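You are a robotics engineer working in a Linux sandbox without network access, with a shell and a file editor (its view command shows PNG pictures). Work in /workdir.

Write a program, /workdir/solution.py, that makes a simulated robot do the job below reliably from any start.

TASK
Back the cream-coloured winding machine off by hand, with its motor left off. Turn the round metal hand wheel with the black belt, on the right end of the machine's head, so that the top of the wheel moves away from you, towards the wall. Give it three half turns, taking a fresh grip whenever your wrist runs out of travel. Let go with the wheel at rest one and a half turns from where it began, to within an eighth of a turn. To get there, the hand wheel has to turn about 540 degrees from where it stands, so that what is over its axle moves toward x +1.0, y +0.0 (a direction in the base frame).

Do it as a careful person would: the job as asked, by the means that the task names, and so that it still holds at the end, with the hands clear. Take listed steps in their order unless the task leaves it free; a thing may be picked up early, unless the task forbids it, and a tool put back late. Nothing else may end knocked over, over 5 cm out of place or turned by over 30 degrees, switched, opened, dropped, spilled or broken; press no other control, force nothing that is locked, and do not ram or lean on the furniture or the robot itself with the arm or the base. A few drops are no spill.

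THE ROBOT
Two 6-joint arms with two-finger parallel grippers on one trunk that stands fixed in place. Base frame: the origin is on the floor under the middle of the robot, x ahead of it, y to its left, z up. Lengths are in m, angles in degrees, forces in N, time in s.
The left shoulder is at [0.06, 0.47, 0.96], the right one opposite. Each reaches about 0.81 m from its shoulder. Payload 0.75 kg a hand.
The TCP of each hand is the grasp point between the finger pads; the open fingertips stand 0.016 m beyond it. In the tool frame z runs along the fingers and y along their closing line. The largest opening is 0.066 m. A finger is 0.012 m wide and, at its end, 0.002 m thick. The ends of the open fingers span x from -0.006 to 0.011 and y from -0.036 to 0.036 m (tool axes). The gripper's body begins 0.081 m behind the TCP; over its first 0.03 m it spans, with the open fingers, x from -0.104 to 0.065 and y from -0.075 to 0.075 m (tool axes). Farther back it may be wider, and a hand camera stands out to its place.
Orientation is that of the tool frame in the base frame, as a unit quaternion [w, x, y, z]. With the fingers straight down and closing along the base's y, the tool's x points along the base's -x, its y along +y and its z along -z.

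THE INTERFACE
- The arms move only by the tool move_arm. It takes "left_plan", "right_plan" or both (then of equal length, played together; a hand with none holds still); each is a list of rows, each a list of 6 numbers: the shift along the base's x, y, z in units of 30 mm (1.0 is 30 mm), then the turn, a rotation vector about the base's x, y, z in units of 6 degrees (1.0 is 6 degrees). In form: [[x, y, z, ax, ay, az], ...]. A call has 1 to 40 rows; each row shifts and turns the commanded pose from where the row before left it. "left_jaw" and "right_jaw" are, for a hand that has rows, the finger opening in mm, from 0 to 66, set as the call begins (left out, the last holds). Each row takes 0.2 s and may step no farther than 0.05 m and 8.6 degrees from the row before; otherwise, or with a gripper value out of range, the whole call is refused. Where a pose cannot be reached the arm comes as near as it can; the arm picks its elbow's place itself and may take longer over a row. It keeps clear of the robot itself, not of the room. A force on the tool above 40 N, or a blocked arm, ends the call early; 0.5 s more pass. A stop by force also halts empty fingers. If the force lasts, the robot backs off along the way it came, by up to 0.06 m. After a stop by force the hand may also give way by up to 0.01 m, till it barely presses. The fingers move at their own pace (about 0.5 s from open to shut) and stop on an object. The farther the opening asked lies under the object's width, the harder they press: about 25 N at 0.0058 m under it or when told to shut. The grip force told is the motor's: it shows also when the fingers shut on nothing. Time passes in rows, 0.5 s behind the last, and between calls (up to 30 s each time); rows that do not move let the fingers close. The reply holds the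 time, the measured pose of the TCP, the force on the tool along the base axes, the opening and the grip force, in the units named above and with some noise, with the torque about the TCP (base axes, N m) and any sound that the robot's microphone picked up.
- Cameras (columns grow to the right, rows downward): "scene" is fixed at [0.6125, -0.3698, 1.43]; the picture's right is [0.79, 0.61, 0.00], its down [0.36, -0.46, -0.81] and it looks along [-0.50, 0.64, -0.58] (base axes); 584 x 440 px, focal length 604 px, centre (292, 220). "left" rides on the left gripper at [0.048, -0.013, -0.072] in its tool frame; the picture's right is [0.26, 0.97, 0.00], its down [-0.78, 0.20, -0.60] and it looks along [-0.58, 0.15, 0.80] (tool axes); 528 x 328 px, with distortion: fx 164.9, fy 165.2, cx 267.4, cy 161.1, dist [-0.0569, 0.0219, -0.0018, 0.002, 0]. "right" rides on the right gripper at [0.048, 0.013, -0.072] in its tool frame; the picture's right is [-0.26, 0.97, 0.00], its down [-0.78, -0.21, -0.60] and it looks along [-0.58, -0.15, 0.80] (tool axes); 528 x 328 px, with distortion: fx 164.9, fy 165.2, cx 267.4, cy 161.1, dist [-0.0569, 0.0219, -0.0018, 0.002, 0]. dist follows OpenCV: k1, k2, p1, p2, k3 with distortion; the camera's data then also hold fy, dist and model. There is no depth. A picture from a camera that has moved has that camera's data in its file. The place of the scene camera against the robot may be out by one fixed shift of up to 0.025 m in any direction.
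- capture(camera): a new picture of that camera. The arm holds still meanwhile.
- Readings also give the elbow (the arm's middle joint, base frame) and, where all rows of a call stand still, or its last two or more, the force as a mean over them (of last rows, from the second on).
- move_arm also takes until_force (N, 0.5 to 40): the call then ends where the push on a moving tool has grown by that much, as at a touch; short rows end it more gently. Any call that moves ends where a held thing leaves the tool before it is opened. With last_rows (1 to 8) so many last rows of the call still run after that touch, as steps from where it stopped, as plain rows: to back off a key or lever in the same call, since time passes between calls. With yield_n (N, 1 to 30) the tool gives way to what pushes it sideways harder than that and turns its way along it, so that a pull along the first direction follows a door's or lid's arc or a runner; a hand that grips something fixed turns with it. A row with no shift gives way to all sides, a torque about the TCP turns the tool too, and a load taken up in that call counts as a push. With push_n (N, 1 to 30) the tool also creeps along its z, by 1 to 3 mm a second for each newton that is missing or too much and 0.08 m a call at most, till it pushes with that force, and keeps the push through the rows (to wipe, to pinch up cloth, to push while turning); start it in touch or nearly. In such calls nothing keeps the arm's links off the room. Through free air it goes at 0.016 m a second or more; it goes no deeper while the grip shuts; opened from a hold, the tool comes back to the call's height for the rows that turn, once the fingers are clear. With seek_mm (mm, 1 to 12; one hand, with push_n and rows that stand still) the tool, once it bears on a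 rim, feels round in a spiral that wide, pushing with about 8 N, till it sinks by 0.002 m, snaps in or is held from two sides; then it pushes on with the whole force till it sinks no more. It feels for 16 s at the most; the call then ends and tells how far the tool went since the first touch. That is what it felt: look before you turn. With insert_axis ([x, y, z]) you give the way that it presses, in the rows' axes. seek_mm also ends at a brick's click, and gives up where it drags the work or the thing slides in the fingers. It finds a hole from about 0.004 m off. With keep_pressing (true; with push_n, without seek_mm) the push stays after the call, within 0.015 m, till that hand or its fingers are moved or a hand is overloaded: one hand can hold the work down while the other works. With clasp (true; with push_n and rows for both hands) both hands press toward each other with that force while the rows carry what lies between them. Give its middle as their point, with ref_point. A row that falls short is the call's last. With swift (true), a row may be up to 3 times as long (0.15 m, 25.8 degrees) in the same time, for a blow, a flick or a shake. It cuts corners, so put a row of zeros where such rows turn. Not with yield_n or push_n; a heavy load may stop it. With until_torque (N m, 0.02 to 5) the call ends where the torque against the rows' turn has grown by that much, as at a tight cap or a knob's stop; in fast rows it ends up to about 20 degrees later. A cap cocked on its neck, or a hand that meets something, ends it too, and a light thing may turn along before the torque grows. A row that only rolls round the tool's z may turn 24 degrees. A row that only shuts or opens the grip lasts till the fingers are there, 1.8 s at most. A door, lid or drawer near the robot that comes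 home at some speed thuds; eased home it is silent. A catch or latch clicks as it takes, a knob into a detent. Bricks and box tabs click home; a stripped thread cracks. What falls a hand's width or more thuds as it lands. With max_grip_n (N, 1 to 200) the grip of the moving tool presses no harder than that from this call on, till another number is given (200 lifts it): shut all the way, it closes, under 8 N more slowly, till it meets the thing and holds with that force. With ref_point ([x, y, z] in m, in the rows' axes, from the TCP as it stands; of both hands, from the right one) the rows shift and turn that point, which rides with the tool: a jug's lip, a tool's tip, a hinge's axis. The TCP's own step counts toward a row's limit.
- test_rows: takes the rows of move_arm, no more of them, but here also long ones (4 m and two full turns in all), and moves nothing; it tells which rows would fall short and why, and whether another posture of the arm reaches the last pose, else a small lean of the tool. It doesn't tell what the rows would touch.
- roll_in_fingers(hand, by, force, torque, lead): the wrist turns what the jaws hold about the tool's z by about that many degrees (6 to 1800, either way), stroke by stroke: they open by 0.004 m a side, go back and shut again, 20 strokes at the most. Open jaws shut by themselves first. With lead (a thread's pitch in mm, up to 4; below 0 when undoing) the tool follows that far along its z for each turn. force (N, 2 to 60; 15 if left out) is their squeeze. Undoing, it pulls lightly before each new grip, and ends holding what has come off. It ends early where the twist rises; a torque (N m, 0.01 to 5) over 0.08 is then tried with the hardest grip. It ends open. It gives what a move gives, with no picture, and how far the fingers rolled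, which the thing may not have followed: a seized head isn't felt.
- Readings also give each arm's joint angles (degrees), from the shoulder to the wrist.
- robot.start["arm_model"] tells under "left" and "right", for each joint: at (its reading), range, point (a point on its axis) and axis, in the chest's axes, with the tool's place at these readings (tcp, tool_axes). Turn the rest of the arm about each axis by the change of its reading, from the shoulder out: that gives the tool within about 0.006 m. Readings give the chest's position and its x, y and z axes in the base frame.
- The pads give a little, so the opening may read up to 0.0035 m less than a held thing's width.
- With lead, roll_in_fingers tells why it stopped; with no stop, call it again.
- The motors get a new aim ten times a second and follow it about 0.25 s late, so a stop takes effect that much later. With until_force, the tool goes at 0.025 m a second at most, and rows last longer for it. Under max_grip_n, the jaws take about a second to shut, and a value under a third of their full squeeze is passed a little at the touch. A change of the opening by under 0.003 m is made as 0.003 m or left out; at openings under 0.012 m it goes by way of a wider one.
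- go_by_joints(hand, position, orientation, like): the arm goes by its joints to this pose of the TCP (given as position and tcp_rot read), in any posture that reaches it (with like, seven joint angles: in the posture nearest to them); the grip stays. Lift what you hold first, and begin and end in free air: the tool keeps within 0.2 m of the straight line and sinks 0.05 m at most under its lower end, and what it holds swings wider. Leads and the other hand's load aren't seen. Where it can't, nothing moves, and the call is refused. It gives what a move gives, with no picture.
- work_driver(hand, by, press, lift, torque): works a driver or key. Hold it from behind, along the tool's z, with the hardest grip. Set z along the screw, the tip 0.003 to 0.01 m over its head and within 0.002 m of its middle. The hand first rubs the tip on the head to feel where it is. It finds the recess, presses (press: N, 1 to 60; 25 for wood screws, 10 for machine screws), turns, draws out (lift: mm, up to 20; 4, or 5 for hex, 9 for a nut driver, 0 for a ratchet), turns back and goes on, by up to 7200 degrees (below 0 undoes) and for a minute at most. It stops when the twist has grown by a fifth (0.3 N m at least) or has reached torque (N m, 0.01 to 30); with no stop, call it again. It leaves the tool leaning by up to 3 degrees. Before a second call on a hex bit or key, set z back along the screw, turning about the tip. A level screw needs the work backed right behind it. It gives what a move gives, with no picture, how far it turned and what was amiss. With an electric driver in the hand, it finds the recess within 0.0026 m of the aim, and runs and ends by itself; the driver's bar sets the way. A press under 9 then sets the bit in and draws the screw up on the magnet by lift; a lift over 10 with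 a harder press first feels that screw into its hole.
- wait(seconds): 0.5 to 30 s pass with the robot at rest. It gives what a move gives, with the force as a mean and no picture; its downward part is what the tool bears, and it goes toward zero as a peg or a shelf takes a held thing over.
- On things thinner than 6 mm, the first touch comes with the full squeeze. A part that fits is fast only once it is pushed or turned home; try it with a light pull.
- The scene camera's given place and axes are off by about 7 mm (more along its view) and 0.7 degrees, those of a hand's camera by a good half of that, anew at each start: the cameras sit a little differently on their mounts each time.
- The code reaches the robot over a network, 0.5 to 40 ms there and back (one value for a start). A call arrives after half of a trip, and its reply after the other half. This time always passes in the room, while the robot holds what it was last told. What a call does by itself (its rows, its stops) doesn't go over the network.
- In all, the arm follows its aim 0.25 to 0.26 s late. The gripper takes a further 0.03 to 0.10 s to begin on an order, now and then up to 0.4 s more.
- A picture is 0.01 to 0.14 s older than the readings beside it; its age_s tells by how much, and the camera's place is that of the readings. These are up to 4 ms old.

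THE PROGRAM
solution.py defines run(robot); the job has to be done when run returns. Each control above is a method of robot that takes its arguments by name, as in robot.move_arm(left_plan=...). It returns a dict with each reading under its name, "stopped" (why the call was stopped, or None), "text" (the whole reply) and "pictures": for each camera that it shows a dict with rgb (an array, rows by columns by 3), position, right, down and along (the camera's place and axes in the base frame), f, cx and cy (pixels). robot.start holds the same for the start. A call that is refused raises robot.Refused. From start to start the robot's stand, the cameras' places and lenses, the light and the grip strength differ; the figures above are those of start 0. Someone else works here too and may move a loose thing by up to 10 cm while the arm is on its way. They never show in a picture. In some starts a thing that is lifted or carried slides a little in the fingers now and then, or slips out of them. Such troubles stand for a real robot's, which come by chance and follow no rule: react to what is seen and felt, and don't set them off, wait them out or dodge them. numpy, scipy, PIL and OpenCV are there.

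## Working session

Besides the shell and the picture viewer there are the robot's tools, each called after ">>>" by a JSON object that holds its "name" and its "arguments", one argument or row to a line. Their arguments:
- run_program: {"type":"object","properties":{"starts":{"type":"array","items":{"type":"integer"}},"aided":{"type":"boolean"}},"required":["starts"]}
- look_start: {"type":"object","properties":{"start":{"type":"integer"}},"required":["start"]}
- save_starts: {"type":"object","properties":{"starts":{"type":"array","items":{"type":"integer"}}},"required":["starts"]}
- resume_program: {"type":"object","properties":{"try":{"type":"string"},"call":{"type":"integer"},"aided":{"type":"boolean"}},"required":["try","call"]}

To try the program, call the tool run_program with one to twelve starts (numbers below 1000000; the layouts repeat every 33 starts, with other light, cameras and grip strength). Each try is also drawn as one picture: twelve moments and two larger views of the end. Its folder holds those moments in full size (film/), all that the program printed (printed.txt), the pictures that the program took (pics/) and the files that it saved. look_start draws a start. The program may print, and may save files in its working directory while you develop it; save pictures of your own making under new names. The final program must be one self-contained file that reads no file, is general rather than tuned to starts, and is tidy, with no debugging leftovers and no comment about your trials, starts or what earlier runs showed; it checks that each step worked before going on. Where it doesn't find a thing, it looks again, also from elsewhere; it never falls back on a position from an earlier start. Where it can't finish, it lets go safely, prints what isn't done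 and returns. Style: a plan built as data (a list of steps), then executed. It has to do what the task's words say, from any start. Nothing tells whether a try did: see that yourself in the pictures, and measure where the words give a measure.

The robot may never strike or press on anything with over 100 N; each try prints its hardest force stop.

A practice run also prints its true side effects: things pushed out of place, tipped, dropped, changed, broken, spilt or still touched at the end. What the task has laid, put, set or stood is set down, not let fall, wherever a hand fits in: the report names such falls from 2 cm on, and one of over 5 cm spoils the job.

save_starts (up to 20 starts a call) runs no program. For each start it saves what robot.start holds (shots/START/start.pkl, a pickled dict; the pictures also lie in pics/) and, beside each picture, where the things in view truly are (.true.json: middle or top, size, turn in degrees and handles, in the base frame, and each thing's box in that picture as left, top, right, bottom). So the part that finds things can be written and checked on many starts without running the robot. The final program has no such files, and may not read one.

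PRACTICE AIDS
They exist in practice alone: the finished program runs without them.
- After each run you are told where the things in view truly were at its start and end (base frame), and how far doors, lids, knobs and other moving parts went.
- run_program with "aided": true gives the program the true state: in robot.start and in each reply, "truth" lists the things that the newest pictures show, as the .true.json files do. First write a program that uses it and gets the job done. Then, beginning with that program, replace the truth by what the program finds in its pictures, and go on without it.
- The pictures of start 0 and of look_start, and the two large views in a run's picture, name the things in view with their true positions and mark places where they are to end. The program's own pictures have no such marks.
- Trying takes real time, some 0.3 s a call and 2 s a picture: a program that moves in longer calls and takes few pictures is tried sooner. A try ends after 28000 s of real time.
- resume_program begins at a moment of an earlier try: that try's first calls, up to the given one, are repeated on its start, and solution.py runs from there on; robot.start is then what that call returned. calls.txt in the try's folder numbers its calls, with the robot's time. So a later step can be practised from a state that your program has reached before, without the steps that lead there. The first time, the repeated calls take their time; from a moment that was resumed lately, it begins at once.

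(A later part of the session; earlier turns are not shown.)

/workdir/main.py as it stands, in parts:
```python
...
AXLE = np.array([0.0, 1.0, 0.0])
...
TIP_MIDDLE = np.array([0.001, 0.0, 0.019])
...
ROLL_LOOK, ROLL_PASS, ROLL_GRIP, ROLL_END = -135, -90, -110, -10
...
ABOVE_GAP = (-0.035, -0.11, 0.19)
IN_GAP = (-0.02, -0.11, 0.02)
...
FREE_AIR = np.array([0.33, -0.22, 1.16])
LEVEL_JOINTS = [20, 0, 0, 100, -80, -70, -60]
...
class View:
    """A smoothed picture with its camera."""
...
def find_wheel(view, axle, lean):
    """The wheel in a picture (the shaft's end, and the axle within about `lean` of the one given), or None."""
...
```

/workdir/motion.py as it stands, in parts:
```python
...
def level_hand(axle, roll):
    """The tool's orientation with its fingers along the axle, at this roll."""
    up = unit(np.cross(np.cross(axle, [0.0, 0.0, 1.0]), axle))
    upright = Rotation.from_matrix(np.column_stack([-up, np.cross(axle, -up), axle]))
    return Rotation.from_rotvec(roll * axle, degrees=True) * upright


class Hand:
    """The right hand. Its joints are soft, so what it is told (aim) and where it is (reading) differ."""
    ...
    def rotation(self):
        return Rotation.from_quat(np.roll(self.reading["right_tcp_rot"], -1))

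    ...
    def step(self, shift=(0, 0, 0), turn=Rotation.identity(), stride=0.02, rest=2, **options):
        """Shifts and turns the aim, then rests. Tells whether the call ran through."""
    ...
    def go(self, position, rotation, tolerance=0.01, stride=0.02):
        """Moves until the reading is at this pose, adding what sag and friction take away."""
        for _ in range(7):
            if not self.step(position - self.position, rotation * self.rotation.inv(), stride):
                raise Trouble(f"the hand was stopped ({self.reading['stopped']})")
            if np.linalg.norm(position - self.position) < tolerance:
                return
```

```bash
cd /workdir && cat dev1.py && cat dev2.py && ls runs
```

```text
import pickle
np.set_printoptions(precision=4, suppress=True, linewidth=200)
class Rec:
    def __init__(s,robot):
        s.r=robot;s.start=robot.start;s.Refused=robot.Refused;s.log=[('start',{},robot.start)];s.tag=''
    def __getattr__(s,n):
        def f(**k):
            r=getattr(s.r,n)(**k);s.log.append((s.tag,k,r))
            if 't' in r: print('  ',n,s.tag,r['t'],r['stopped'],r['right_position'],r['right_joint angles'],r['right_contact_force'],r['right_width'],r['right_finger_force'])
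            return r
        return f
def run(robot):
    robot=Rec(robot)
    try: work(robot)
    finally: pickle.dump(robot.log,open('log.pkl','wb'))
def work(robot):
    h=Hand(robot)
    w=find_wheel(View(robot.start['pictures']['scene']),AXLE,3);print('scene',w)
    h.go(FREE_AIR,h.rotation,0.02)
    R=level_hand(AXLE,ROLL_PASS)
    h.reading=robot.go_by_joints(hand='right',position=list(FREE_AIR),orientation=list(np.roll(R.as_quat(),1)),like=LEVEL_JOINTS);h.aim=R
    mount=np.zeros(3);imgs=[]
    def look(tag,lean):
        nonlocal w
        robot.tag=tag
        v=View(robot.capture(camera='right')['pictures']['right']);imgs.append(v.image);robot.tag=''
        v.origin=v.origin+h.rotation.apply(mount)
        n=find_wheel(v,w.axle,lean);print(tag,n, n and h.rotation.inv().apply(n.point-h.position)-TIP_MIDDLE)
        w=n or w
        return v
    def to(off,roll,tol,stride=0.02):
        R=level_hand(w.axle,roll);F=Rotation.align_vectors([w.axle],[AXLE])[0]
        h.go(w.point+F.apply(off)-R.apply(TIP_MIDDLE),R,tol,stride)
    to(LOOKOUTS[0],ROLL_LOOK,0.015);look('lookout',7.5)
    to(ABOVE_GAP,ROLL_PASS,0.015)
    to(IN_GAP,ROLL_PASS,0.01);look('gap',6)
    to((0,-0.05,0),ROLL_PASS,0.004);look('s',3)
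    for roll in (-10,-45,-80,-115):
        h.step(turn=Rotation.from_rotvec(h.aim.apply([0,0,1])*((level_hand(w.axle,roll)*h.rotation.inv()).as_rotvec()@w.axle)));v=look('roll',3)
    v.image=np.mean(imgs,0);mount,su=find_mount_shift(v,h.position,h.rotation,h.width);print('mount',mount,su)
    look('s2',3)
    to((0,-0.012,0),ROLL_GRIP,0.0015,0.01);look('near',2)
    to((0,0.0,0),ROLL_GRIP,0.0015,0.005);look('in',2)
    for k in range(7):
        ok=h.step(w.axle*0.003,stride=0.002);look('push',2)
        if not ok: break
    h.step(-w.axle*0.06)

import pickle
np.set_printoptions(precision=4, suppress=True, linewidth=200)
class Rec:
    def __init__(s,robot):
        s.r=robot;s.start=robot.start;s.Refused=robot.Refused;s.log=[('start',{},robot.start)];s.tag=''
    def __getattr__(s,n):
        def f(**k):
            r=getattr(s.r,n)(**k);s.log.append((s.tag,k,r))
            if 't' in r: print('  ',n,s.tag,r['t'],r['stopped'],r['right_position'],r['right_joint angles'],r['right_contact_force'],r['right_width'],r['right_finger_force'])
            return r
        return f
def run(robot):
    robot=Rec(robot)
    try: work(robot)
    finally: pickle.dump(robot.log,open('log.pkl','wb'))
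def work(robot):
    h=Hand(robot)
    w=find_wheel(View(robot.start['pictures']['scene']),AXLE,3);print('scene',w)
    h.go(FREE_AIR,h.rotation,0.02)
    R=level_hand(AXLE,ROLL_PASS)
    h.reading=robot.go_by_joints(hand='right',position=list(FREE_AIR),orientation=list(np.roll(R.as_quat(),1)),like=LEVEL_JOINTS);h.aim=R
    mount=np.zeros(3);imgs=[]
    def look(tag,lean):
        nonlocal w
        robot.tag=tag
        v=View(robot.capture(camera='right')['pictures']['right']);imgs.append(v.image);robot.tag=''
        v.origin=v.origin+h.rotation.apply(mount)
        n=find_wheel(v,w.axle,lean);print(tag,n and (n.point,n.axle,round(float(n.support),2),(1000*(h.rotation.inv().apply(n.point-h.position)-TIP_MIDDLE)).round(1)))
        w=n or w
        return v
    def to(off,roll,tol,stride=0.02):
        R=level_hand(w.axle,roll);F=Rotation.align_vectors([w.axle],[AXLE])[0]
        h.go(w.point+F.apply(off)-R.apply(TIP_MIDDLE),R,tol,stride)
    to(LOOKOUTS[0],ROLL_LOOK,0.015);look('lookout',7.5)
    to(ABOVE_GAP,ROLL_PASS,0.015)
    to(IN_GAP,ROLL_PASS,0.01);look('gap',6)
    to((0,-0.05,0),ROLL_PASS,0.004);look('s',3)
    for roll in (-10,-45,-80,-115):
        h.step(turn=Rotation.from_rotvec(h.aim.apply([0,0,1])*((level_hand(w.axle,roll)*h.rotation.inv()).as_rotvec()@w.axle)));v=look('roll',3)
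    v.image=np.mean(imgs,0);mount,su=find_mount_shift(v,h.position,h.rotation,h.width);print('mount',mount,su)
    look('s2',3)
    to((0,-0.012,0),ROLL_GRIP,0.0015,0.01);look('near',2)
    def now():
        t=[t['now'] for t in robot.capture(camera='right')['truth'] if t['name']=='hand wheel'];return t
    def roll(a): h.step(turn=Rotation.from_rotvec(h.aim.apply([0,0,1])*np.radians(a)))
    for d in (-0.001,0.001,0.003,0.005):
        to((0,d,0),ROLL_GRIP,0.001,0.005);look('in %s'%d,2)
        h.step(rest=4,right_jaw=0);look('shut',2);print('NOW',h.width,now())
        roll(90);look('rolled',2);print('NOW',h.width,now())
        h.step(rest=4,right_jaw=66);roll(-90);print('NOW',h.width,now())
    h.step(rest=4,right_jaw=42)
    for k in range(6):
        to((0,0.006+k*0.002,0),ROLL_GRIP,0.1,0.005);look('push',2)
    h.step(-w.axle*0.06,right_jaw=66)
003_start14
004_start14
005_start14
006_start24
006_start26
007_start3
```

```bash
cd /workdir && cat runs/007_start3/printed.txt | cut -c1-260; ls runs/007_start3 runs/007_start3/pics
```

```text
scene Wheel(point=array([ 0.4626, -0.0266,  0.8449]), axle=array([-0.0078,  0.9999,  0.0072]), support=np.float64(0.9))
   move_arm  1.9 None [0.3301, -0.217, 1.1567] [43.1, 6.6, 0.0, 62.8, 0.1, 111.9, 43.1] [-7.9, -6.1, -13.1] 0.0661 0.1
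   go_by_joints  6.4 None [0.3358, -0.2186, 1.1512] [10.6, -10.8, 0.0, 122.8, -86.6, -79.9, -20.6] [14.4, 5.6, 0.5] 0.0661 0.0
   move_arm  8.9 None [0.4157, -0.2364, 1.0364] [5.4, 15.2, 0.0, 116.5, -86.5, -87.0, -87.5] [-14.3, 0.5, 2.9] 0.0661 0.2
lookout None
   move_arm  11.9 None [0.4262, -0.1612, 1.0319] [16.5, 19.0, 0.0, 111.0, -79.5, -77.8, -41.6] [-13.2, -5.7, 2.1] 0.0661 0.1
   move_arm  14.6 None [0.4411, -0.1549, 0.865] [16.8, 45.5, 0.0, 105.9, -75.3, -82.4, -62.1] [-12.8, -3.7, 8.0] 0.0661 0.0
gap (array([ 0.4715, -0.0656,  0.8446]), array([0.0525, 0.9985, 0.0126]), 0.7, array([29.9, 20.7, 70.1]))
   move_arm  16.3 None [0.4671, -0.1353, 0.8438] [18.8, 51.2, 0.0, 99.0, -70.7, -80.3, -62.7] [-13.1, -6.3, 8.1] 0.0661 0.0
s (array([ 0.4709, -0.0658,  0.8444]), array([0.0506, 0.9985, 0.0217]), 0.83, array([-0.5,  0.5, 50.6]))
   move_arm  20.4 None [0.4694, -0.134, 0.8429] [18.9, 51.6, 0.0, 98.5, -70.3, -80.2, 17.9] [-6.2, -2.1, 6.3] 0.0661 0.0
roll (array([ 0.4745, -0.0659,  0.8402]), array([0.0562, 0.998 , 0.0297]), 0.87, array([ 3.2, -0.8, 49.2]))
   move_arm  22.9 None [0.469, -0.1339, 0.8424] [18.9, 51.7, 0.0, 98.4, -70.5, -80.2, -16.6] [-3.9, -0.5, 4.5] 0.0661 0.0
roll (array([ 0.4735, -0.0659,  0.8428]), array([0.0536, 0.9982, 0.0259]), 0.86, array([ 0.2, -0.3, 49.1]))
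   move_arm  25.4 None [0.4695, -0.1339, 0.8421] [18.9, 51.7, 0.0, 98.4, -70.4, -80.1, -52.0] [-2.7, -1.5, 2.2] 0.0661 0.1
roll (array([ 0.4714, -0.0658,  0.8442]), array([0.0514, 0.9985, 0.0207]), 0.85, array([-2.7, -0.7, 49.1]))
   move_arm  27.9 None [0.4694, -0.1339, 0.8421] [18.9, 51.7, 0.0, 98.4, -70.4, -80.1, -86.8] [-4.7, -1.8, 4.3] 0.0661 0.1
roll (array([ 0.469 , -0.0655,  0.8445]), array([0.0558, 0.9984, 0.0068]), 0.83, array([-3.9, -2.8, 49.3]))
mount [-0.0016  0.0051 -0.0014] 0.9880952380952381
s2 (array([ 0.4697, -0.0668,  0.8391]), array([0.0559, 0.9984, 0.0074]), 0.82, array([-5.5,  2.3, 47.9]))
   move_arm  30.4 None [0.467, -0.0997, 0.8401] [23.4, 52.6, 0.0, 96.0, -66.7, -76.7, -82.1] [-12.7, -6.3, 7.9] 0.0661 0.1
   move_arm  31.6 None [0.4678, -0.0979, 0.8392] [23.6, 52.9, 0.0, 95.6, -66.4, -76.6, -81.2] [-13.5, -6.8, 9.0] 0.0661 0.0
near (array([ 0.4679, -0.0674,  0.8389]), array([0.0475, 0.9988, 0.0089]), 0.81, array([-2.7, -0.1, 11.4]))
   move_arm  33.5 None [0.465, -0.0876, 0.8363] [24.9, 53.7, 0.0, 94.7, -65.4, -76.2, -81.2] [-13.0, -7.7, 9.1] 0.0661 0.1
   move_arm  34.6 None [0.4659, -0.0863, 0.8377] [24.9, 53.8, 0.0, 93.9, -66.0, -76.2, -81.0] [-13.1, -4.6, 9.2] 0.0661 0.1
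   move_arm  35.7 None [0.466, -0.0869, 0.8368] [24.8, 53.8, 0.0, 93.8, -66.4, -76.1, -80.7] [-9.6, -3.6, 4.8] 0.0661 0.0
   move_arm  36.9 None [0.4671, -0.0869, 0.8377] [24.8, 53.8, 0.0, 93.8, -66.0, -76.1, -80.7] [8.0, 3.4, -1.1] 0.0661 0.1
   move_arm  38.0 None [0.4667, -0.0877, 0.8368] [24.8, 53.8, 0.0, 94.1, -65.8, -76.1, -80.8] [8.6, 2.9, -3.4] 0.0661 0.0
   move_arm  39.1 None [0.4655, -0.088, 0.8356] [24.8, 53.8, 0.0, 94.4, -65.8, -76.1, -80.8] [9.8, 3.2, -6.1] 0.0661 0.1
   move_arm  40.2 None [0.4654, -0.088, 0.8356] [24.8, 53.8, 0.0, 94.4, -65.7, -76.1, -81.2] [5.2, 1.6, -3.5] 0.0661 0.0
in -0.001 (array([ 0.4674, -0.0674,  0.8389]), array([0.0502, 0.9987, 0.0097]), 0.77, array([ 1. , -2.7,  1.7]))
   move_arm  42.5 None [0.4652, -0.0879, 0.8357] [24.8, 53.7, 0.0, 94.4, -65.7, -76.1, -81.6] [3.5, 1.8, -4.6] 0.0 20.5
shut None
NOW 0.0 [0.0]
   move_arm  47.0 None [0.4643, -0.0883, 0.8353] [24.8, 53.7, 0.0, 94.6, -65.8, -76.1, 8.5] [7.2, 3.6, -6.9] 0.0 20.4
rolled None
NOW 0.0 [0.0]
   move_arm  49.1 None [0.4642, -0.0884, 0.8354] [24.8, 53.7, 0.0, 94.7, -65.8, -76.2, 8.5] [5.1, 3.7, -4.1] 0.0658 0.1
   move_arm  53.2 None [0.4641, -0.0884, 0.8358] [24.8, 53.6, 0.0, 94.7, -65.8, -76.2, -81.0] [4.4, 1.3, -6.1] 0.0658 0.0
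NOW 0.0658 [0.0]
   move_arm  54.4 None [0.4642, -0.0881, 0.8362] [24.8, 53.6, 0.0, 94.7, -65.8, -76.2, -81.3] [-6.3, -3.5, -0.3] 0.0658 0.0
   move_arm  55.5 None [0.466, -0.0851, 0.8387] [25.2, 53.6, 0.0, 94.3, -65.0, -76.0, -81.3] [-9.1, -5.6, -0.5] 0.0658 0.1
in 0.001 (array([ 0.4676, -0.0674,  0.8387]), array([0.0501, 0.9987, 0.0084]), 0.77, array([-0.4,  0.5, -1.2]))
   move_arm  57.9 None [0.4665, -0.0839, 0.8393] [25.3, 53.6, 0.0, 94.1, -65.0, -75.9, -81.3] [-6.3, -4.4, -1.9] 0.0 20.6
shut None
NOW 0.0 [0.0]
   move_arm  62.2 None [0.4675, -0.083, 0.8417] [25.3, 53.5, 0.0, 93.8, -64.9, -76.0, 8.3] [4.5, 1.1, -1.8] 0.0 20.1
rolled None
NOW 0.0 [-2.9]
   move_arm  64.4 None [0.4656, -0.0828, 0.8407] [25.4, 53.5, 0.0, 94.0, -65.1, -75.9, 8.6] [-1.5, -1.1, -2.0] 0.0661 0.0
   move_arm  68.5 None [0.4668, -0.082, 0.8418] [25.5, 53.4, 0.0, 93.9, -64.8, -75.9, -81.1] [-0.2, -0.9, -2.1] 0.0661 0.0
NOW 0.0661 [-2.9]
   move_arm  69.7 None [0.4666, -0.082, 0.8418] [25.5, 53.4, 0.0, 93.9, -64.9, -75.9, -81.1] [-3.6, -0.7, -0.3] 0.0661 0.2
   move_arm  70.8 None [0.465, -0.0831, 0.8402] [25.3, 53.5, 0.0, 93.9, -65.8, -75.9, -80.7] [-3.8, -1.0, 1.3] 0.0661 0.2
   move_arm  71.9 None [0.4658, -0.0829, 0.8407] [25.3, 53.5, 0.0, 93.8, -65.5, -75.9, -80.7] [-7.6, -4.1, 6.4] 0.0661 0.0
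   move_arm  73.0 None [0.4673, -0.0831, 0.8401] [25.3, 53.5, 0.0, 93.8, -65.2, -75.6, -80.8] [0.4, 0.6, 3.1] 0.0661 0.1
   move_arm  74.2 None [0.4673, -0.0834, 0.8396] [25.3, 53.5, 0.0, 94.0, -65.0, -75.6, -81.3] [5.6, 2.1, 1.6] 0.0661 0.1
   move_arm  75.3 None [0.4653, -0.0835, 0.8377] [25.3, 53.7, 0.0, 94.0, -65.4, -75.8, -80.7] [-3.9, -1.5, 6.1] 0.0661 0.1
in 0.003 (array([ 0.4673, -0.0675,  0.8389]), array([0.0499, 0.9987, 0.0074]), 0.73, array([ 0.5, -0.6, -2.9]))
   move_arm  77.6 None [0.4649, -0.0835, 0.8372] [25.3, 53.7, 0.0, 94.0, -65.5, -75.8, -80.7] [-3.8, -2.4, 5.3] 0.0 19.9
shut None
NOW 0.0 [-2.9]
   move_arm  82.0 None [0.4637, -0.0839, 0.8348] [25.3, 54.0, 0.0, 93.9, -65.9, -75.9, 9.3] [-8.3, -1.7, 6.1] 0.0 20.9
rolled None
NOW 0.0 [-2.9]
   move_arm  84.3 None [0.4636, -0.0838, 0.8346] [25.3, 54.0, 0.0, 93.8, -66.1, -75.9, 10.0] [-7.4, -3.1, 5.4] 0.0658 0.0
   move_arm  88.4 None [0.4644, -0.0843, 0.8345] [25.2, 54.1, 0.0, 93.7, -66.0, -75.8, -80.1] [-5.8, -2.2, 4.0] 0.0658 0.1
NOW 0.0658 [-2.9]
   move_arm  89.7 None [0.4666, -0.0827, 0.8348] [25.4, 54.1, 0.0, 93.8, -65.0, -75.4, -81.2] [7.0, 2.6, -3.0] 0.0658 0.0
   move_arm  90.9 None [0.4647, -0.0816, 0.8349] [25.6, 54.1, 0.0, 93.8, -65.2, -75.5, -80.7] [5.4, 1.8, -5.9] 0.0658 0.1
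   move_arm  92.0 None [0.4646, -0.0816, 0.8349] [25.6, 54.0, 0.0, 93.8, -65.2, -75.5, -80.7] [10.3, 4.3, -9.0] 0.0658 0.0
   move_arm  93.1 None [0.4631, -0.0812, 0.8343] [25.6, 54.0, 0.0, 93.8, -65.7, -75.5, -80.7] [-4.6, -1.3, -2.9] 0.0658 0.0
   move_arm  94.2 None [0.4643, -0.0815, 0.8349] [25.6, 54.0, 0.0, 93.7, -65.5, -75.5, -80.7] [-2.4, -1.6, -6.9] 0.0658 0.0
   move_arm  95.4 None [0.466, -0.0814, 0.8382] [25.5, 53.7, 0.0, 93.7, -65.3, -75.5, -80.6] [1.6, 0.2, -9.9] 0.0658 0.1
in 0.005 (array([ 0.4675, -0.0673,  0.8386]), array([0.0493, 0.9987, 0.009 ]), 0.79, array([-0.1, -0. , -4.9]))
   move_arm  97.7 None [0.4664, -0.0813, 0.8391] [25.5, 53.6, 0.0, 93.7, -65.2, -75.4, -80.7] [5.0, 1.3, -5.7] 0.0318 26.0
shut (array([ 0.4672, -0.0675,  0.8388]), array([0.0486, 0.9988, 0.0095]), 0.67, array([-1.1,  0.4, -5.2]))
NOW 0.0318 [-2.9]
   move_arm  102.2 None [0.4667, -0.0814, 0.8399] [25.5, 53.5, 0.0, 93.7, -65.3, -75.4, 8.8] [-3.2, -0.8, -1.6] 0.0318 26.6
rolled (array([ 0.4665, -0.0675,  0.8397]), array([0.0513, 0.9983, 0.0265]), 0.74, array([-1. ,  1. , -5.2]))
NOW 0.0318 [-92.5]
   move_arm  104.3 None [0.4678, -0.0814, 0.841] [25.5, 53.5, 0.0, 93.6, -65.2, -75.4, 9.4] [-1.7, 0.6, -5.9] 0.0661 0.1
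   move_arm  108.4 None [0.4679, -0.0815, 0.8422] [25.5, 53.3, 0.0, 93.6, -65.1, -75.4, -80.4] [-3.5, -1.0, -5.1] 0.0661 0.0
NOW 0.0661 [-92.5]
   move_arm  110.2 None [0.4691, -0.0813, 0.8431] [25.5, 53.3, 0.0, 93.6, -64.7, -75.4, -80.8] [4.8, 2.0, -9.3] 0.042 0.1
   move_arm  111.5 None [0.4678, -0.0816, 0.8451] [25.5, 53.3, 0.0, 93.7, -64.7, -76.1, -81.9] [7.0, 4.2, -4.5] 0.0427 1.3
push (array([ 0.4672, -0.0676,  0.839 ]), array([0.0509, 0.9987, 0.0086]), 0.72, array([-4.6,  5.5, -5.2]))
   move_arm  113.2 None [0.4675, -0.0807, 0.8443] [25.6, 53.3, 0.0, 93.7, -64.5, -75.9, -80.5] [-0.3, -3.3, 0.4] 0.0423 0.8
push (array([ 0.467 , -0.0674,  0.8388]), array([0.0476, 0.9988, 0.0087]), 0.71, array([-4.2,  5. , -5.9]))
   move_arm  115.0 None [0.4662, -0.0777, 0.843] [25.9, 53.5, 0.0, 93.4, -64.8, -75.6, -80.5] [-14.4, -13.5, 11.0] 0.0416 0.0
push (array([ 0.4672, -0.0675,  0.8387]), array([0.0483, 0.9988, 0.0094]), 0.72, array([-2.1,  4.4, -8.8]))
   move_arm  116.7 None [0.4682, -0.0776, 0.8404] [25.8, 54.0, 0.0, 92.5, -65.5, -75.4, -80.1] [-17.4, -17.9, 12.5] 0.0409 0.1
push (array([ 0.4672, -0.0672,  0.8386]), array([0.0495, 0.9987, 0.0069]), 0.69, array([-3.1,  1.3, -8.7]))
   move_arm  118.5 None [0.4715, -0.0778, 0.8377] [25.8, 54.3, 0.0, 92.4, -64.5, -74.8, -80.5] [-6.2, -19.2, 8.7] 0.0427 2.3
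push (array([ 0.4672, -0.0675,  0.8388]), array([0.0471, 0.9989, 0.0077]), 0.71, array([-5.3, -2.7, -8.9]))
   move_arm  120.2 None [0.4717, -0.0776, 0.8374] [25.8, 54.3, 0.0, 92.4, -64.3, -74.7, -80.6] [-13.0, -32.4, 13.4] 0.0434 3.8
push (array([ 0.4672, -0.0669,  0.8387]), array([0.0466, 0.9989, 0.0083]), 0.7, array([-5.5, -3. , -8.6]))
   move_arm  122.3 None [0.4485, -0.1178, 0.8201] [21.7, 53.7, 0.0, 99.4, -69.4, -79.2, -83.3] [12.7, 6.3, -14.2] 0.0661 0.1
runs/007_start3:
calls.txt
film
film.png
log.pkl
pics
printed.txt
solution.py

runs/007_start3/pics:
000_left.json
000_left.png
000_right.json
000_right.png
000_scene.json
000_scene.png
005_right.json
005_right.png
009_right.json
009_right.png
011_right.json
011_right.png
014_right.json
014_right.png
016_right.json
016_right.png
018_right.json
018_right.png
021_right.json
021_right.png
022_right.json
022_right.png
026_right.json
026_right.png
035_right.json
035_right.png
038_right.json
038_right.png
039_right.json
039_right.png
041_right.json
041_right.png
042_right.json
042_right.png
046_right.json
046_right.png
050_right.json
050_right.png
052_right.json
052_right.png
053_right.json
053_right.png
056_right.json
056_right.png
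057_right.json
057_right.png
061_right.json
061_right.png
069_right.json
069_right.png
071_right.json
071_right.png
072_right.json
072_right.png
075_right.json
075_right.png
076_right.json
076_right.png
080_right.json
080_right.png
088_right.json
088_right.png
090_right.json
090_right.png
091_right.json
091_right.png
094_right.json
094_right.png
095_right.json
095_right.png
099_right.json
099_right.png
102_right.json
102_right.png
104_right.json
104_right.png
107_right.json
107_right.png
109_right.json
109_right.png
111_right.json
111_right.png
113_right.json
113_right.png
```

View /workdir/runs/007_start3/film.png

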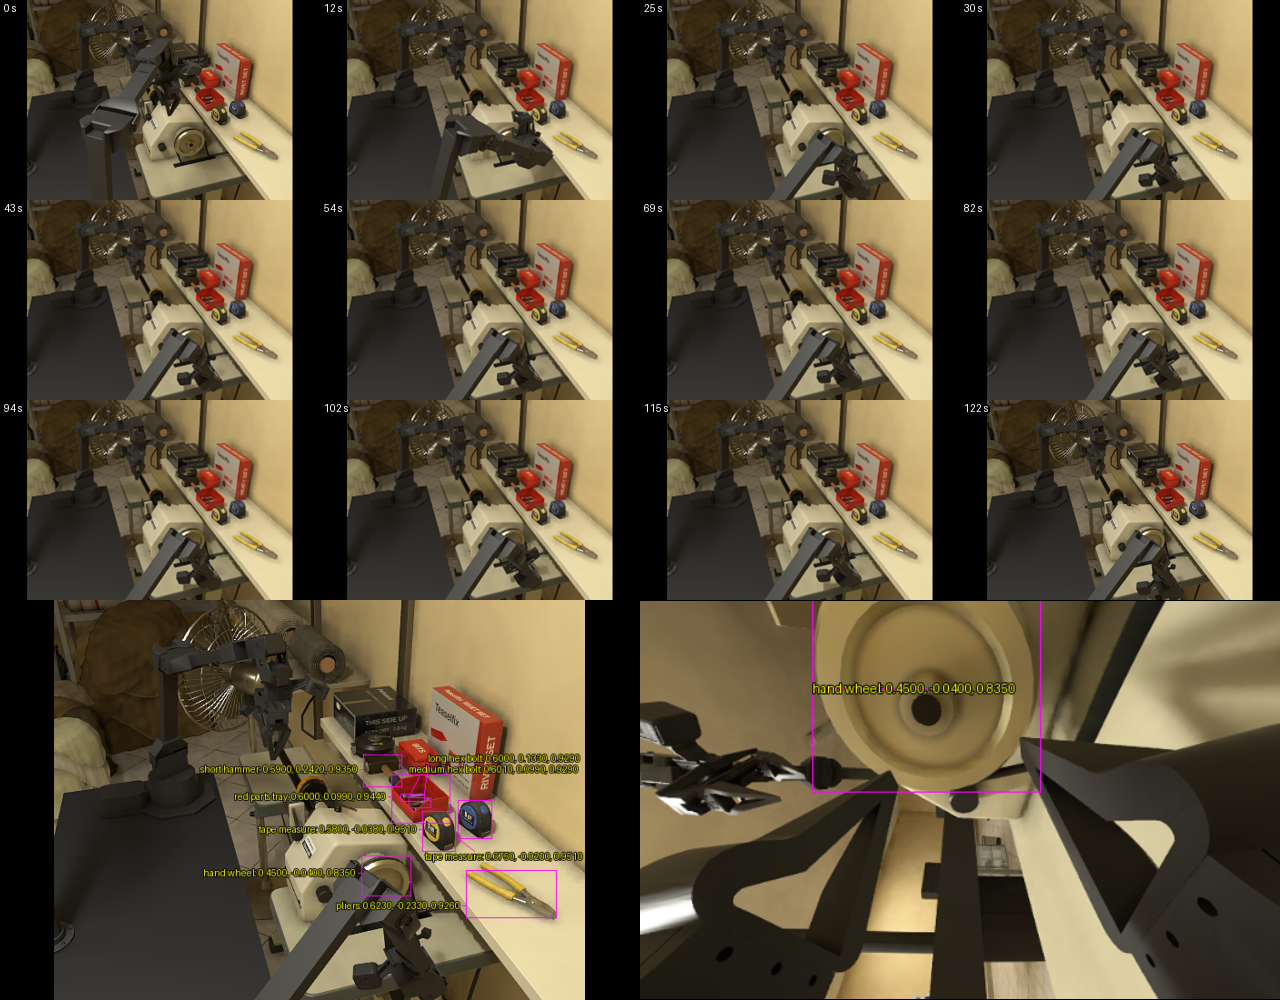

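```bash
cd /workdir && cat > dev3.py <<'EOF'

import pickle
np.set_printoptions(precision=4, suppress=True, linewidth=200)
class Rec:
    def __init__(s,robot):
        s.r=robot;s.start=robot.start;s.Refused=robot.Refused;s.log=[('start',{},robot.start)];s.tag=''
    def __getattr__(s,n):
        def f(**k):
            r=getattr(s.r,n)(**k);s.log.append((s.tag,k,r))
            if 't' in r: print('  ',n,s.tag,r['t'],r['stopped'],r['right_position'],r['right_joint angles'],r['right_contact_force'],r['right_width'],r['right_finger_force'])
            return r
        return f
def run(robot):
    robot=Rec(robot)
    try: work(robot)
    finally: pickle.dump(robot.log,open('log.pkl','wb'))
def work(robot):
    h=Hand(robot)
    w=find_wheel(View(robot.start['pictures']['scene']),AXLE,3);print('scene',w)
    h.go(FREE_AIR,h.rotation,0.02)
    R=level_hand(AXLE,ROLL_PASS)
    h.reading=robot.go_by_joints(hand='right',position=list(FREE_AIR),orientation=list(np.roll(R.as_quat(),1)),like=LEVEL_JOINTS);h.aim=R
    mount=np.zeros(3);imgs=[]
    def look(tag,lean,keep=True):
        nonlocal w
        robot.tag=tag
        v=View(robot.capture(camera='right')['pictures']['right']);imgs.append(v.image);robot.tag=''
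        v.origin=v.origin+h.rotation.apply(mount)
        n=find_wheel(v,w.axle,lean);print(tag,n and (n.point,n.axle,round(float(n.support),2),(1000*(h.rotation.inv().apply(n.point-h.position)-TIP_MIDDLE)).round(1)))
        if keep: w=n or w
        return v
    def to(off,roll,tol,stride=0.02):
        R=level_hand(w.axle,roll);F=Rotation.align_vectors([w.axle],[AXLE])[0]
        h.go(w.point+F.apply(off)-R.apply(TIP_MIDDLE),R,tol,stride)
    for off,roll in (((-0.04,-0.19,0.19),-115),((-0.04,-0.16,0.19),-170),((-0.04,-0.25,0.19),-120)):
        to(off,roll,0.015);look('lookout',7.5,False)
    to(ABOVE_GAP,ROLL_PASS,0.015)
    to(IN_GAP,ROLL_PASS,0.01);look('gap',6)
    to((0,-0.06,0),ROLL_GRIP,0.004);look('s',3)
    def roll(a): h.step(turn=Rotation.from_rotvec(h.aim.apply([0,0,1])*np.radians(a)))
    def waits():
        for s in (1,1,2,4,8,16): h.reading=robot.wait(seconds=s)
    print('WAIT');waits()
    print('FWD 15');h.step(w.axle*0.015,stride=0.005);waits()
    print('ROLL');roll(90);roll(-90);roll(90);roll(-90)
    for k in range(5): print('FWD 2');h.step(w.axle*0.002)
    for k in range(10): print('BACK 2');h.step(-w.axle*0.002)
    waits()
    print('ROLL');roll(90);roll(-90)
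    for k in range(10): print('FWD 2');h.step(w.axle*0.002)
    for k in range(6): print('UP 2');h.step([0,0,0.002])
    for k in range(10): print('DOWN 2');h.step([0,0,-0.002])
    for k in range(6): print('X 2');h.step([0.002,0,0])
    for k in range(10): print('-X 2');h.step([-0.002,0,0])
EOF
cat main.py motion.py dev3.py > solution.py
```

```text
(no output)
```

>>> {"name": "run_program", "arguments": {
  "starts": [24],
  "aided": true
}}

```text
start 24: the program ran to its end; ended at 219 s after 95 calls; force stops 0; side effects: none; picture: runs/008_start24/film.png
truly, at the start (base frame, m): hand wheel middle [0.4, 0.06, 0.835], turned to 0.0 degrees (shut 0.0, open 360.0); short hex bolt middle [0.547, 0.166, 0.929], turned 87.0 degrees; long hex bolt middle [0.55, 0.233, 0.929], turned 93.0 degrees; tape measure middle [0.53, 0.062, 0.951], turned -82.0 degrees; red parts tray middle [0.55, 0.199, 0.944], turned -87.0 degrees; medium hex bolt middle [0.551, 0.199, 0.929], turned -90.0 degrees; pliers middle [0.573, -0.133, 0.926], turned -70.0 degrees; short hammer middle [0.54, 0.342, 0.935], turned -90.0 degrees; tape measure middle [0.625, 0.08, 0.951], turned -80.0 degrees; bit case snap lid middle [0.634, 0.385, 0.969], turned to -0.0 degrees (shut 0.0, open 100.0); red bit case middle [0.637, 0.385, 0.941], turned -90.0 degrees; rivet set box middle [0.705, 0.304, 1.018], turned -90.0 degrees
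truly, at the end (base frame, m): hand wheel middle [0.4, 0.06, 0.835], turned to 0.0 degrees (shut 0.0, open 360.0); tape measure middle [0.53, 0.062, 0.951], turned -82.0 degrees; pliers middle [0.573, -0.133, 0.926], turned -70.0 degrees; short hex bolt middle [0.547, 0.166, 0.929], turned 87.0 degrees; tape measure middle [0.625, 0.08, 0.951], turned -80.0 degrees; red parts tray middle [0.55, 0.199, 0.944], turned -87.0 degrees; medium hex bolt middle [0.551, 0.199, 0.929], turned -90.0 degrees; long hex bolt middle [0.55, 0.233, 0.929], turned 93.0 degrees; short hammer middle [0.54, 0.342, 0.935], turned -90.0 degrees; bit case snap lid middle [0.634, 0.385, 0.969], turned to -0.0 degrees (shut 0.0, open 100.0); red bit case middle [0.637, 0.385, 0.941], turned -90.0 degrees; rivet set box middle [0.705, 0.304, 1.018], turned -90.0 degrees
truly, parts that move: hand wheel turns from 0 (shut) to 360 (open) degrees: 0 at the start, 0 to 0 on the way, 0 at the end; bit case snap lid turns from 0 (shut) to 100 (open) degrees: -0 at the start, -0 to -0 on the way, -0 at the end
.835] [39.2, 53.2, 0.0, 96.2, -56.6, -72.3, -84.7] [-8.7, -6.7, 8.6] 0.0659 0.1
DOWN 2
   move_arm  198.9 None [0.3865, 0.0007, 0.8324] [39.2, 53.7, 0.0, 95.8, -56.5, -72.4, -84.8] [-5.4, -4.1, 7.2] 0.0659 0.1
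DOWN 2
   move_arm  200.0 None [0.3863, 0.0005, 0.8311] [39.2, 53.9, 0.0, 95.8, -56.5, -72.4, -85.0] [-6.7, -6.2, 8.8] 0.0659 0.0
DOWN 2
   move_arm  201.1 None [0.3862, 0.0005, 0.8284] [39.2, 54.3, 0.0, 95.6, -56.4, -72.5, -85.1] [-9.0, -8.0, 9.9] 0.0659 0.0
X 2
   move_arm  202.2 None [0.3874, 0.0013, 0.8295] [39.2, 54.3, 0.0, 95.2, -56.4, -72.5, -85.1] [-10.1, -7.7, 8.4] 0.0659 0.0
X 2
   move_arm  203.3 None [0.3891, 0.0018, 0.83] [39.0, 54.5, 0.0, 94.7, -56.7, -72.5, -84.7] [-9.9, -6.9, 8.8] 0.0659 0.1
X 2
   move_arm  204.4 None [0.3912, 0.0021, 0.8303] [38.9, 54.7, 0.0, 94.2, -56.9, -72.5, -84.4] [-11.4, -8.8, 8.3] 0.0659 0.1
X 2
   move_arm  205.6 None [0.3937, 0.0012, 0.8298] [38.6, 54.9, 0.0, 93.9, -57.1, -72.5, -84.2] [-10.6, -8.6, 9.2] 0.0659 0.0
X 2
   move_arm  206.7 None [0.3957, 0.0024, 0.8294] [38.6, 55.1, 0.0, 93.3, -57.2, -72.3, -83.9] [-4.7, -4.3, 5.6] 0.0659 0.0
X 2
   move_arm  207.8 None [0.3969, 0.002, 0.8296] [38.5, 55.1, 0.0, 93.2, -57.2, -72.2, -83.9] [-10.2, -8.3, 7.8] 0.0659 0.1
-X 2
   move_arm  208.9 None [0.397, 0.002, 0.8294] [38.5, 55.1, 0.0, 93.2, -57.2, -72.2, -84.0] [0.9, 0.8, 3.2] 0.0659 0.0
-X 2
   move_arm  210.0 None [0.3967, 0.0014, 0.8287] [38.5, 55.1, 0.0, 93.4, -57.0, -72.2, -84.3] [4.6, 2.9, 0.7] 0.0659 0.1
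-X 2
   move_arm  211.1 None [0.3952, 0.0008, 0.8268] [38.6, 55.2, 0.0, 93.8, -56.9, -72.2, -84.5] [5.4, 3.8, -0.2] 0.0659 0.0
-X 2
   move_arm  212.2 None [0.3928, 0.0004, 0.8248] [38.7, 55.2, 0.0, 94.3, -56.6, -72.2, -84.8] [7.2, 4.7, -0.8] 0.0659 0.0
-X 2
   move_arm  213.4 None [0.3912, 0.0003, 0.8233] [38.8, 55.2, 0.0, 94.6, -56.5, -72.2, -85.0] [6.8, 4.8, -1.9] 0.0659 0.1
-X 2
   move_arm  214.5 None [0.3887, -0.0001, 0.8221] [39.0, 55.2, 0.0, 95.0, -56.2, -72.3, -85.3] [7.6, 4.9, -2.4] 0.0659 0.1
-X 2
   move_arm  215.6 None [0.3866, -0.0003, 0.8205] [39.2, 55.2, 0.0, 95.4, -56.0, -72.4, -85.6] [6.9, 4.7, -4.1] 0.0659 0.0
-X 2
   move_arm  216.7 None [0.3844, 0.0, 0.8197] [39.4, 55.2, 0.0, 95.7, -55.7, -72.4, -85.8] [7.3, 6.2, -4.4] 0.0659 0.1
-X 2
   move_arm  217.8 None [0.3824, -0.0004, 0.8181] [39.5, 55.2, 0.0, 96.2, -55.5, -72.5, -86.1] [8.2, 6.7, -7.4] 0.0659 0.1
-X 2
   move_arm  218.9 None [0.3802, -0.0009, 0.8166] [39.7, 55.1, 0.0, 96.7, -55.3, -72.5, -86.3] [9.4, 7.6, -8.0] 0.0659 0.1
```

```bash
cd /workdir && cat runs/008_start24/printed.txt | cut -c1-200 | sed 's/move_arm/mv/; s/None //; s/0.06[0-9]* 0\.[0-9]$//' | awk '/^(FWD|BACK|UP|DOWN|X|-X) 2/{printf "%s", $0; next}{print}' | head -90
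```

```text
scene Wheel(point=array([0.395 , 0.0608, 0.8506]), axle=array([0.0091, 0.9997, 0.0207]), support=np.float64(0.8861111111111111))
   mv  3.1 [0.3345, -0.2159, 1.1557] [42.8, 7.5, 0.0, 61.9, -0.1, 112.1, 42.7] [13.4, 13.7, 11.3] 
   go_by_joints  7.6 [0.3356, -0.2181, 1.1504] [10.7, -10.8, 0.0, 123.0, -86.4, -79.7, -20.9] [12.7, 5.0, 0.1] 
   mv  9.9 [0.345, -0.1554, 1.0443] [21.9, 6.7, 0.0, 127.8, -73.6, -75.4, -73.3] [-3.0, -2.5, 4.7] 
lookout (array([0.3835, 0.0579, 0.836 ]), array([-0.0218,  0.9998, -0.0039]), 0.87, array([-59.7, 207.6, 190.3]))
   mv  12.9 [0.3524, -0.1221, 1.0322] [26.9, 11.5, 0.0, 124.2, -69.1, -72.6, -128.7] [-10.0, -5.0, 2.8] 
lookout (array([0.3813, 0.0619, 0.8326]), array([-0.0322,  0.9995, -0.006 ]), 0.75, array([-195.9,   65.7,  160.6]))
   mv  16.0 [0.357, -0.2086, 1.0279] [11.8, 8.0, 0.0, 130.4, -79.7, -82.2, -78.6] [12.2, 5.0, -7.1] 
lookout (array([0.3819, 0.0574, 0.8363]), array([-0.0206,  0.9998,  0.0016]), 0.84, array([-79.6, 180.2, 244.5]))
   mv  18.7 [0.3517, -0.075, 1.044] [34.1, 12.7, 0.0, 118.8, -64.4, -65.3, -48.9] [-10.6, -9.2, 1.2] 
   mv  21.4 [0.3709, -0.0684, 0.8677] [33.1, 42.9, 0.0, 113.2, -58.5, -77.7, -69.5] [-10.1, -5.4, 8.5] 
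gap (array([0.3847, 0.0557, 0.8392]), array([-0.0207,  0.9998,  0.0052]), 0.78, array([ 12.1,  30.2, 104.8]))
   mv  23.5 [0.388, -0.0251, 0.8399] [36.3, 51.4, 0.0, 100.2, -58.2, -75.1, -86.2] [-8.7, -7.7, 8.7] 
s (array([0.3834, 0.0549, 0.8384]), array([-0.02  ,  0.9997,  0.0132]), 0.79, array([-4.1,  1.9, 61. ]))
WAIT
   wait  25.4 [0.3882, -0.0248, 0.8399] [36.3, 51.4, 0.0, 100.1, -58.2, -75.1, -86.2] [-8.5, -7.2, 7.6] 
   wait  26.9 [0.3883, -0.0246, 0.8398] [36.4, 51.5, 0.0, 100.1, -58.2, -75.1, -86.2] [-6.7, -6.8, 8.1] 
   wait  29.4 [0.3886, -0.0242, 0.8396] [36.4, 51.5, 0.0, 100.0, -58.2, -75.0, -86.2] [-6.1, -5.1, 6.6] 
   wait  33.9 [0.3886, -0.0239, 0.8392] [36.4, 51.6, 0.0, 99.9, -58.2, -75.0, -86.2] [-4.2, -3.4, 5.0] 
   wait  42.4 [0.3887, -0.0237, 0.8382] [36.4, 51.7, 0.0, 99.8, -58.2, -74.9, -86.2] [-3.2, -1.8, 4.6] 
   wait  58.9 [0.3882, -0.0235, 0.8367] [36.5, 51.9, 0.0, 99.8, -58.2, -74.9, -86.2] [-1.1, -1.2, 3.0] 
FWD 15
   mv  60.6 [0.3869, -0.0106, 0.838] [38.0, 52.4, 0.0, 98.0, -57.1, -73.7, -85.8] [-9.0, -9.4, 8.1] 
   wait  62.2 [0.387, -0.0104, 0.838] [38.0, 52.4, 0.0, 98.0, -57.0, -73.7, -85.8] [-8.0, -7.7, 8.0] 
   wait  63.7 [0.3872, -0.0102, 0.838] [38.0, 52.4, 0.0, 97.9, -57.0, -73.7, -85.8] [-7.3, -6.9, 8.1] 
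   wait  66.2 [0.3873, -0.0099, 0.8377] [38.0, 52.5, 0.0, 97.8, -57.0, -73.6, -85.8] [-5.5, -6.0, 6.4] 
   wait  70.7 [0.3875, -0.0096, 0.8374] [38.1, 52.5, 0.0, 97.7, -57.0, -73.6, -85.8] [-3.4, -3.9, 5.1] 
   wait  79.2 [0.3874, -0.0091, 0.8368] [38.1, 52.7, 0.0, 97.6, -57.0, -73.5, -85.8] [-2.3, -3.2, 4.4] 
   wait  95.7 [0.3875, -0.0094, 0.8352] [38.1, 52.8, 0.0, 97.5, -57.0, -73.5, -85.7] [-1.1, -2.3, 2.6] 
ROLL
   mv  99.8 [0.3872, -0.0093, 0.8346] [38.1, 52.9, 0.0, 97.6, -57.1, -73.4, 4.6] [-1.3, -2.2, 1.8] 
   mv  104.0 [0.3875, -0.0093, 0.8342] [38.1, 52.9, 0.0, 97.5, -56.9, -73.4, -85.3] [-1.3, -0.9, 1.7] 
   mv  108.1 [0.3868, -0.0088, 0.8339] [38.2, 52.9, 0.0, 97.6, -56.9, -73.4, 4.0] [-0.5, 0.0, 2.8] 
   mv  112.2 [0.3864, -0.0089, 0.8338] [38.2, 52.9, 0.0, 97.6, -57.1, -73.4, -85.2] [-2.3, -2.4, 2.1] 
FWD 2   mv  113.3 [0.3865, -0.0088, 0.8338] [38.2, 52.9, 0.0, 97.6, -57.1, -73.4, -85.2] [-8.0, -6.9, 4.9] 
FWD 2   mv  114.4 [0.3864, -0.0065, 0.8352] [38.4, 53.0, 0.0, 97.1, -57.0, -73.3, -85.2] [-7.3, -7.9, 7.1] 
FWD 2   mv  115.5 [0.3861, -0.0047, 0.8355] [38.6, 53.0, 0.0, 96.9, -56.9, -73.1, -85.1] [-9.8, -8.7, 7.6] 
FWD 2   mv  116.6 [0.3864, -0.0021, 0.8367] [38.9, 53.0, 0.0, 96.5, -56.8, -72.8, -84.9] [-8.1, -9.3, 8.1] 
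FWD 2   mv  117.7 [0.3866, -0.0002, 0.8375] [39.0, 53.0, 0.0, 96.2, -56.6, -72.6, -84.8] [-9.5, -8.9, 8.7] 
BACK 2   mv  118.9 [0.3866, -0.0002, 0.8373] [39.0, 53.0, 0.0, 96.2, -56.6, -72.6, -84.8] [0.0, -0.8, 2.7] 
BACK 2   mv  120.0 [0.3864, -0.0012, 0.8366] [39.0, 53.0, 0.0, 96.3, -56.6, -72.6, -84.9] [3.6, 4.0, 0.7] 
BACK 2   mv  121.1 [0.3875, -0.0025, 0.8358] [38.7, 53.1, 0.0, 96.5, -56.8, -72.7, -84.9] [4.3, 5.0, 0.9] 
BACK 2   mv  122.2 [0.3874, -0.0047, 0.8349] [38.5, 53.1, 0.0, 96.7, -56.9, -72.9, -85.0] [4.7, 5.1, 1.2] 
BACK 2   mv  123.3 [0.3874, -0.0073, 0.8338] [38.3, 53.1, 0.0, 97.1, -57.1, -73.1, -85.1] [4.7, 4.8, -0.9] 
BACK 2   mv  124.4 [0.387, -0.0103, 0.8321] [38.0, 53.1, 0.0, 97.6, -57.2, -73.4, -85.3] [6.3, 5.3, -3.0] 
BACK 2   mv  125.5 [0.388, -0.0119, 0.8321] [37.7, 53.1, 0.0, 97.7, -57.5, -73.6, -85.3] [4.8, 6.0, -2.6] 
BACK 2   mv  126.7 [0.3872, -0.0134, 0.831] [37.6, 53.1, 0.0, 98.0, -57.6, -73.7, -85.5] [5.6, 5.5, -3.6] 
BACK 2   mv  127.8 [0.3863, -0.0154, 0.8298] [37.5, 53.1, 0.0, 98.4, -57.6, -73.9, -85.6] [6.3, 5.7, -3.6] 
BACK 2   mv  128.9 [0.3863, -0.0185, 0.8284] [37.1, 53.0, 0.0, 98.8, -57.9, -74.2, -85.8] [5.7, 6.4, -5.2] 
   wait  130.4 [0.3861, -0.0187, 0.8283] [37.1, 53.0, 0.0, 98.9, -57.9, -74.2, -85.8] [4.9, 5.8, -3.7] 
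   wait  131.9 [0.3861, -0.0188, 0.8283] [37.1, 53.0, 0.0, 98.9, -57.9, -74.2, -85.8] [3.9, 4.1, -3.6] 
   wait  134.4 [0.3861, -0.0192, 0.8282] [37.1, 53.0, 0.0, 99.0, -57.9, -74.3, -85.8] [4.0, 2.8, -3.1] 
   wait  138.9 [0.386, -0.0195, 0.8284] [37.1, 53.0, 0.0, 99.0, -57.9, -74.3, -85.8] [1.8, 2.7, -2.6] 
   wait  147.4 [0.3859, -0.0197, 0.8291] [37.0, 52.9, 0.0, 99.1, -58.0, -74.4, -85.9] [1.5, 2.2, -2.2] 
   wait  163.9 [0.386, -0.0199, 0.8298] [37.0, 52.8, 0.0, 99.1, -58.0, -74.4, -85.9] [1.2, 0.9, -2.3] 
ROLL
   mv  168.1 [0.3874, -0.0196, 0.8301] [37.0, 52.8, 0.0, 99.1, -57.5, -74.3, 3.8] [1.6, 0.2, -1.1] 
   mv  172.2 [0.3862, -0.0197, 0.8299] [37.0, 52.8, 0.0, 99.1, -57.9, -74.4, -85.7] [-1.3, -0.7, -0.3] 
FWD 2   mv  173.3 [0.3863, -0.0196, 0.8301] [37.0, 52.8, 0.0, 99.1, -57.9, -74.4, -85.7] [-5.6, -4.3, 2.3] 
FWD 2   mv  174.4 [0.3859, -0.0173, 0.8315] [37.3, 52.8, 0.0, 98.7, -57.8, -74.3, -85.7] [-7.7, -6.2, 3.3] 
FWD 2   mv  175.5 [0.385, -0.0153, 0.8317] [37.6, 52.8, 0.0, 98.6, -57.6, -74.1, -85.6] [-7.7, -6.2, 3.1] 
FWD 2   mv  176.6 [0.3862, -0.0122, 0.8336] [37.8, 52.8, 0.0, 98.1, -57.4, -73.8, -85.6] [-7.7, -8.5, 4.4] 
FWD 2   mv  177.7 [0.3861, -0.011, 0.8342] [38.0, 52.8, 0.0, 97.9, -57.3, -73.7, -85.5] [-6.8, -7.9, 5.1] 
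FWD 2   mv  178.9 [0.3861, -0.0085, 0.835] [38.2, 52.8, 0.0, 97.6, -57.2, -73.5, -85.3] [-7.7, -8.2, 5.6] 
FWD 2   mv  180.0 [0.3863, -0.0065, 0.8362] [38.4, 52.8, 0.0, 97.2, -57.0, -73.3, -85.2] [-8.5, -7.7, 6.8] 
FWD 2   mv  181.1 [0.3861, -0.0047, 0.8365] [38.6, 52.8, 0.0, 97.0, -56.9, -73.1, -85.1] [-9.0, -10.2, 7.7] 
FWD 2   mv  182.2 [0.3864, -0.0022, 0.8381] [38.9, 52.9, 0.0, 96.6, -56.7, -72.9, -84.9] [-9.8, -9.2, 9.2] 
FWD 2   mv  183.3 [0.3865, -0.0006, 0.8384] [39.0, 52.9, 0.0, 96.3, -56.7, -72.7, -84.8] [-9.5, -8.9, 8.4] 
UP 2   mv  184.4 [0.3867, -0.0004, 0.8381] [39.0, 52.9, 0.0, 96.3, -56.7, -72.6, -84.7] [-4.2, -5.9, 4.7] 
UP 2   mv  185.5 [0.3871, -0.0004, 0.8377] [39.0, 52.9, 0.0, 96.3, -56.7, -72.5, -84.5] [-2.5, -3.4, 1.3] 
UP 2   mv  186.7 [0.3869, 0.0, 0.8372] [39.1, 52.9, 0.0, 96.2, -56.7, -72.3, -84.3] [-3.0, -5.4, 2.0] 
UP 2   mv  187.8 [0.3869, 0.0, 0.8371] [39.1, 52.9, 0.0, 96.2, -56.7, -72.2, -84.1] [-0.5, 0.2, -2.0] 
UP 2   mv  188.9 [0.3869, 0.0, 0.8368] [39.1, 52.9, 0.0, 96.2, -56.7, -72.1, -83.9] [2.1, 1.4, -4.8] 
UP 2   mv  190.0 [0.3869, 0.0001, 0.8365] [39.1, 52.9, 0.0, 96.3, -56.7, -72.0, -83.8] [9.2, 5.3, -10.3] 
DOWN 2   mv  191.1 [0.3868, -0.0, 0.8364] [39.1, 52.8, 0.0, 96.3, -56.7, -72.0, -83.8] [5.3, 3.5, -6.2] 
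DOWN 2   mv  192.2 [0.3867, -0.0, 0.8365] [39.1, 52.8, 0.0, 96.3, -56.7, -72.0, -83.9] [4.1, 2.0, -4.5] 
DOWN 2   mv  193.3 [0.3861, 0.0003, 0.8366] [39.1, 52.8, 0.0, 96.3, -56.7, -72.0, -83.9] [-1.4, -2.8, 0.0] 
DOWN 2   mv  194.4 [0.3862, 0.0004, 0.8367] [39.2, 52.8, 0.0, 96.3, -56.7, -72.0, -84.1] [-5.4, -4.9, 3.9] 
DOWN 2   mv  195.6 [0.3866, 0.0005, 0.837] [39.2, 52.9, 0.0, 96.3, -56.6, -72.0, -84.4] [-4.9, -4.8, 6.2] 
DOWN 2   mv  196.7 [0.3864, 0.0006, 0.8371] [39.2, 52.9, 0.0, 96.2, -56.6, -72.2, -84.6] [-7.3, -6.4, 9.1] 
DOWN 2   mv  197.8 [0.386, 0.0002, 0.835] [39.2, 53.2, 0.0, 96.2, -56.6, -72.3, -84.7] [-8.7, -6.7, 8.6] 
DOWN 2   mv  198.9 [0.3865, 0.0007, 0.8324] [39.2, 53.7, 0.0, 95.8, -56.5, -72.4, -84.8] [-5.4, -4.1, 7.2] 
DOWN 2   mv  200.0 [0.3863, 0.0005, 0.8311] [39.2, 53.9, 0.0, 95.8, -56.5, -72.4, -85.0] [-6.7, -6.2, 8.8] 
DOWN 2   mv  201.1 [0.3862, 0.0005, 0.8284] [39.2, 54.3, 0.0, 95.6, -56.4, -72.5, -85.1] [-9.0, -8.0, 9.9] 
X 2   mv  202.2 [0.3874, 0.0013, 0.8295] [39.2, 54.3, 0.0, 95.2, -56.4, -72.5, -85.1] [-10.1, -7.7, 8.4] 
X 2   mv  203.3 [0.3891, 0.0018, 0.83] [39.0, 54.5, 0.0, 94.7, -56.7, -72.5, -84.7] [-9.9, -6.9, 8.8] 
X 2   mv  204.4 [0.3912, 0.0021, 0.8303] [38.9, 54.7, 0.0, 94.2, -56.9, -72.5, -84.4] [-11.4, -8.8, 8.3] 
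X 2   mv  205.6 [0.3937, 0.0012, 0.8298] [38.6, 54.9, 0.0, 93.9, -57.1, -72.5, -84.2] [-10.6, -8.6, 9.2] 
X 2   mv  206.7 [0.3957, 0.0024, 0.8294] [38.6, 55.1, 0.0, 93.3, -57.2, -72.3, -83.9] [-4.7, -4.3, 5.6] 
X 2   mv  207.8 [0.3969, 0.002, 0.8296] [38.5, 55.1, 0.0, 93.2, -57.2, -72.2, -83.9] [-10.2, -8.3, 7.8] 
```

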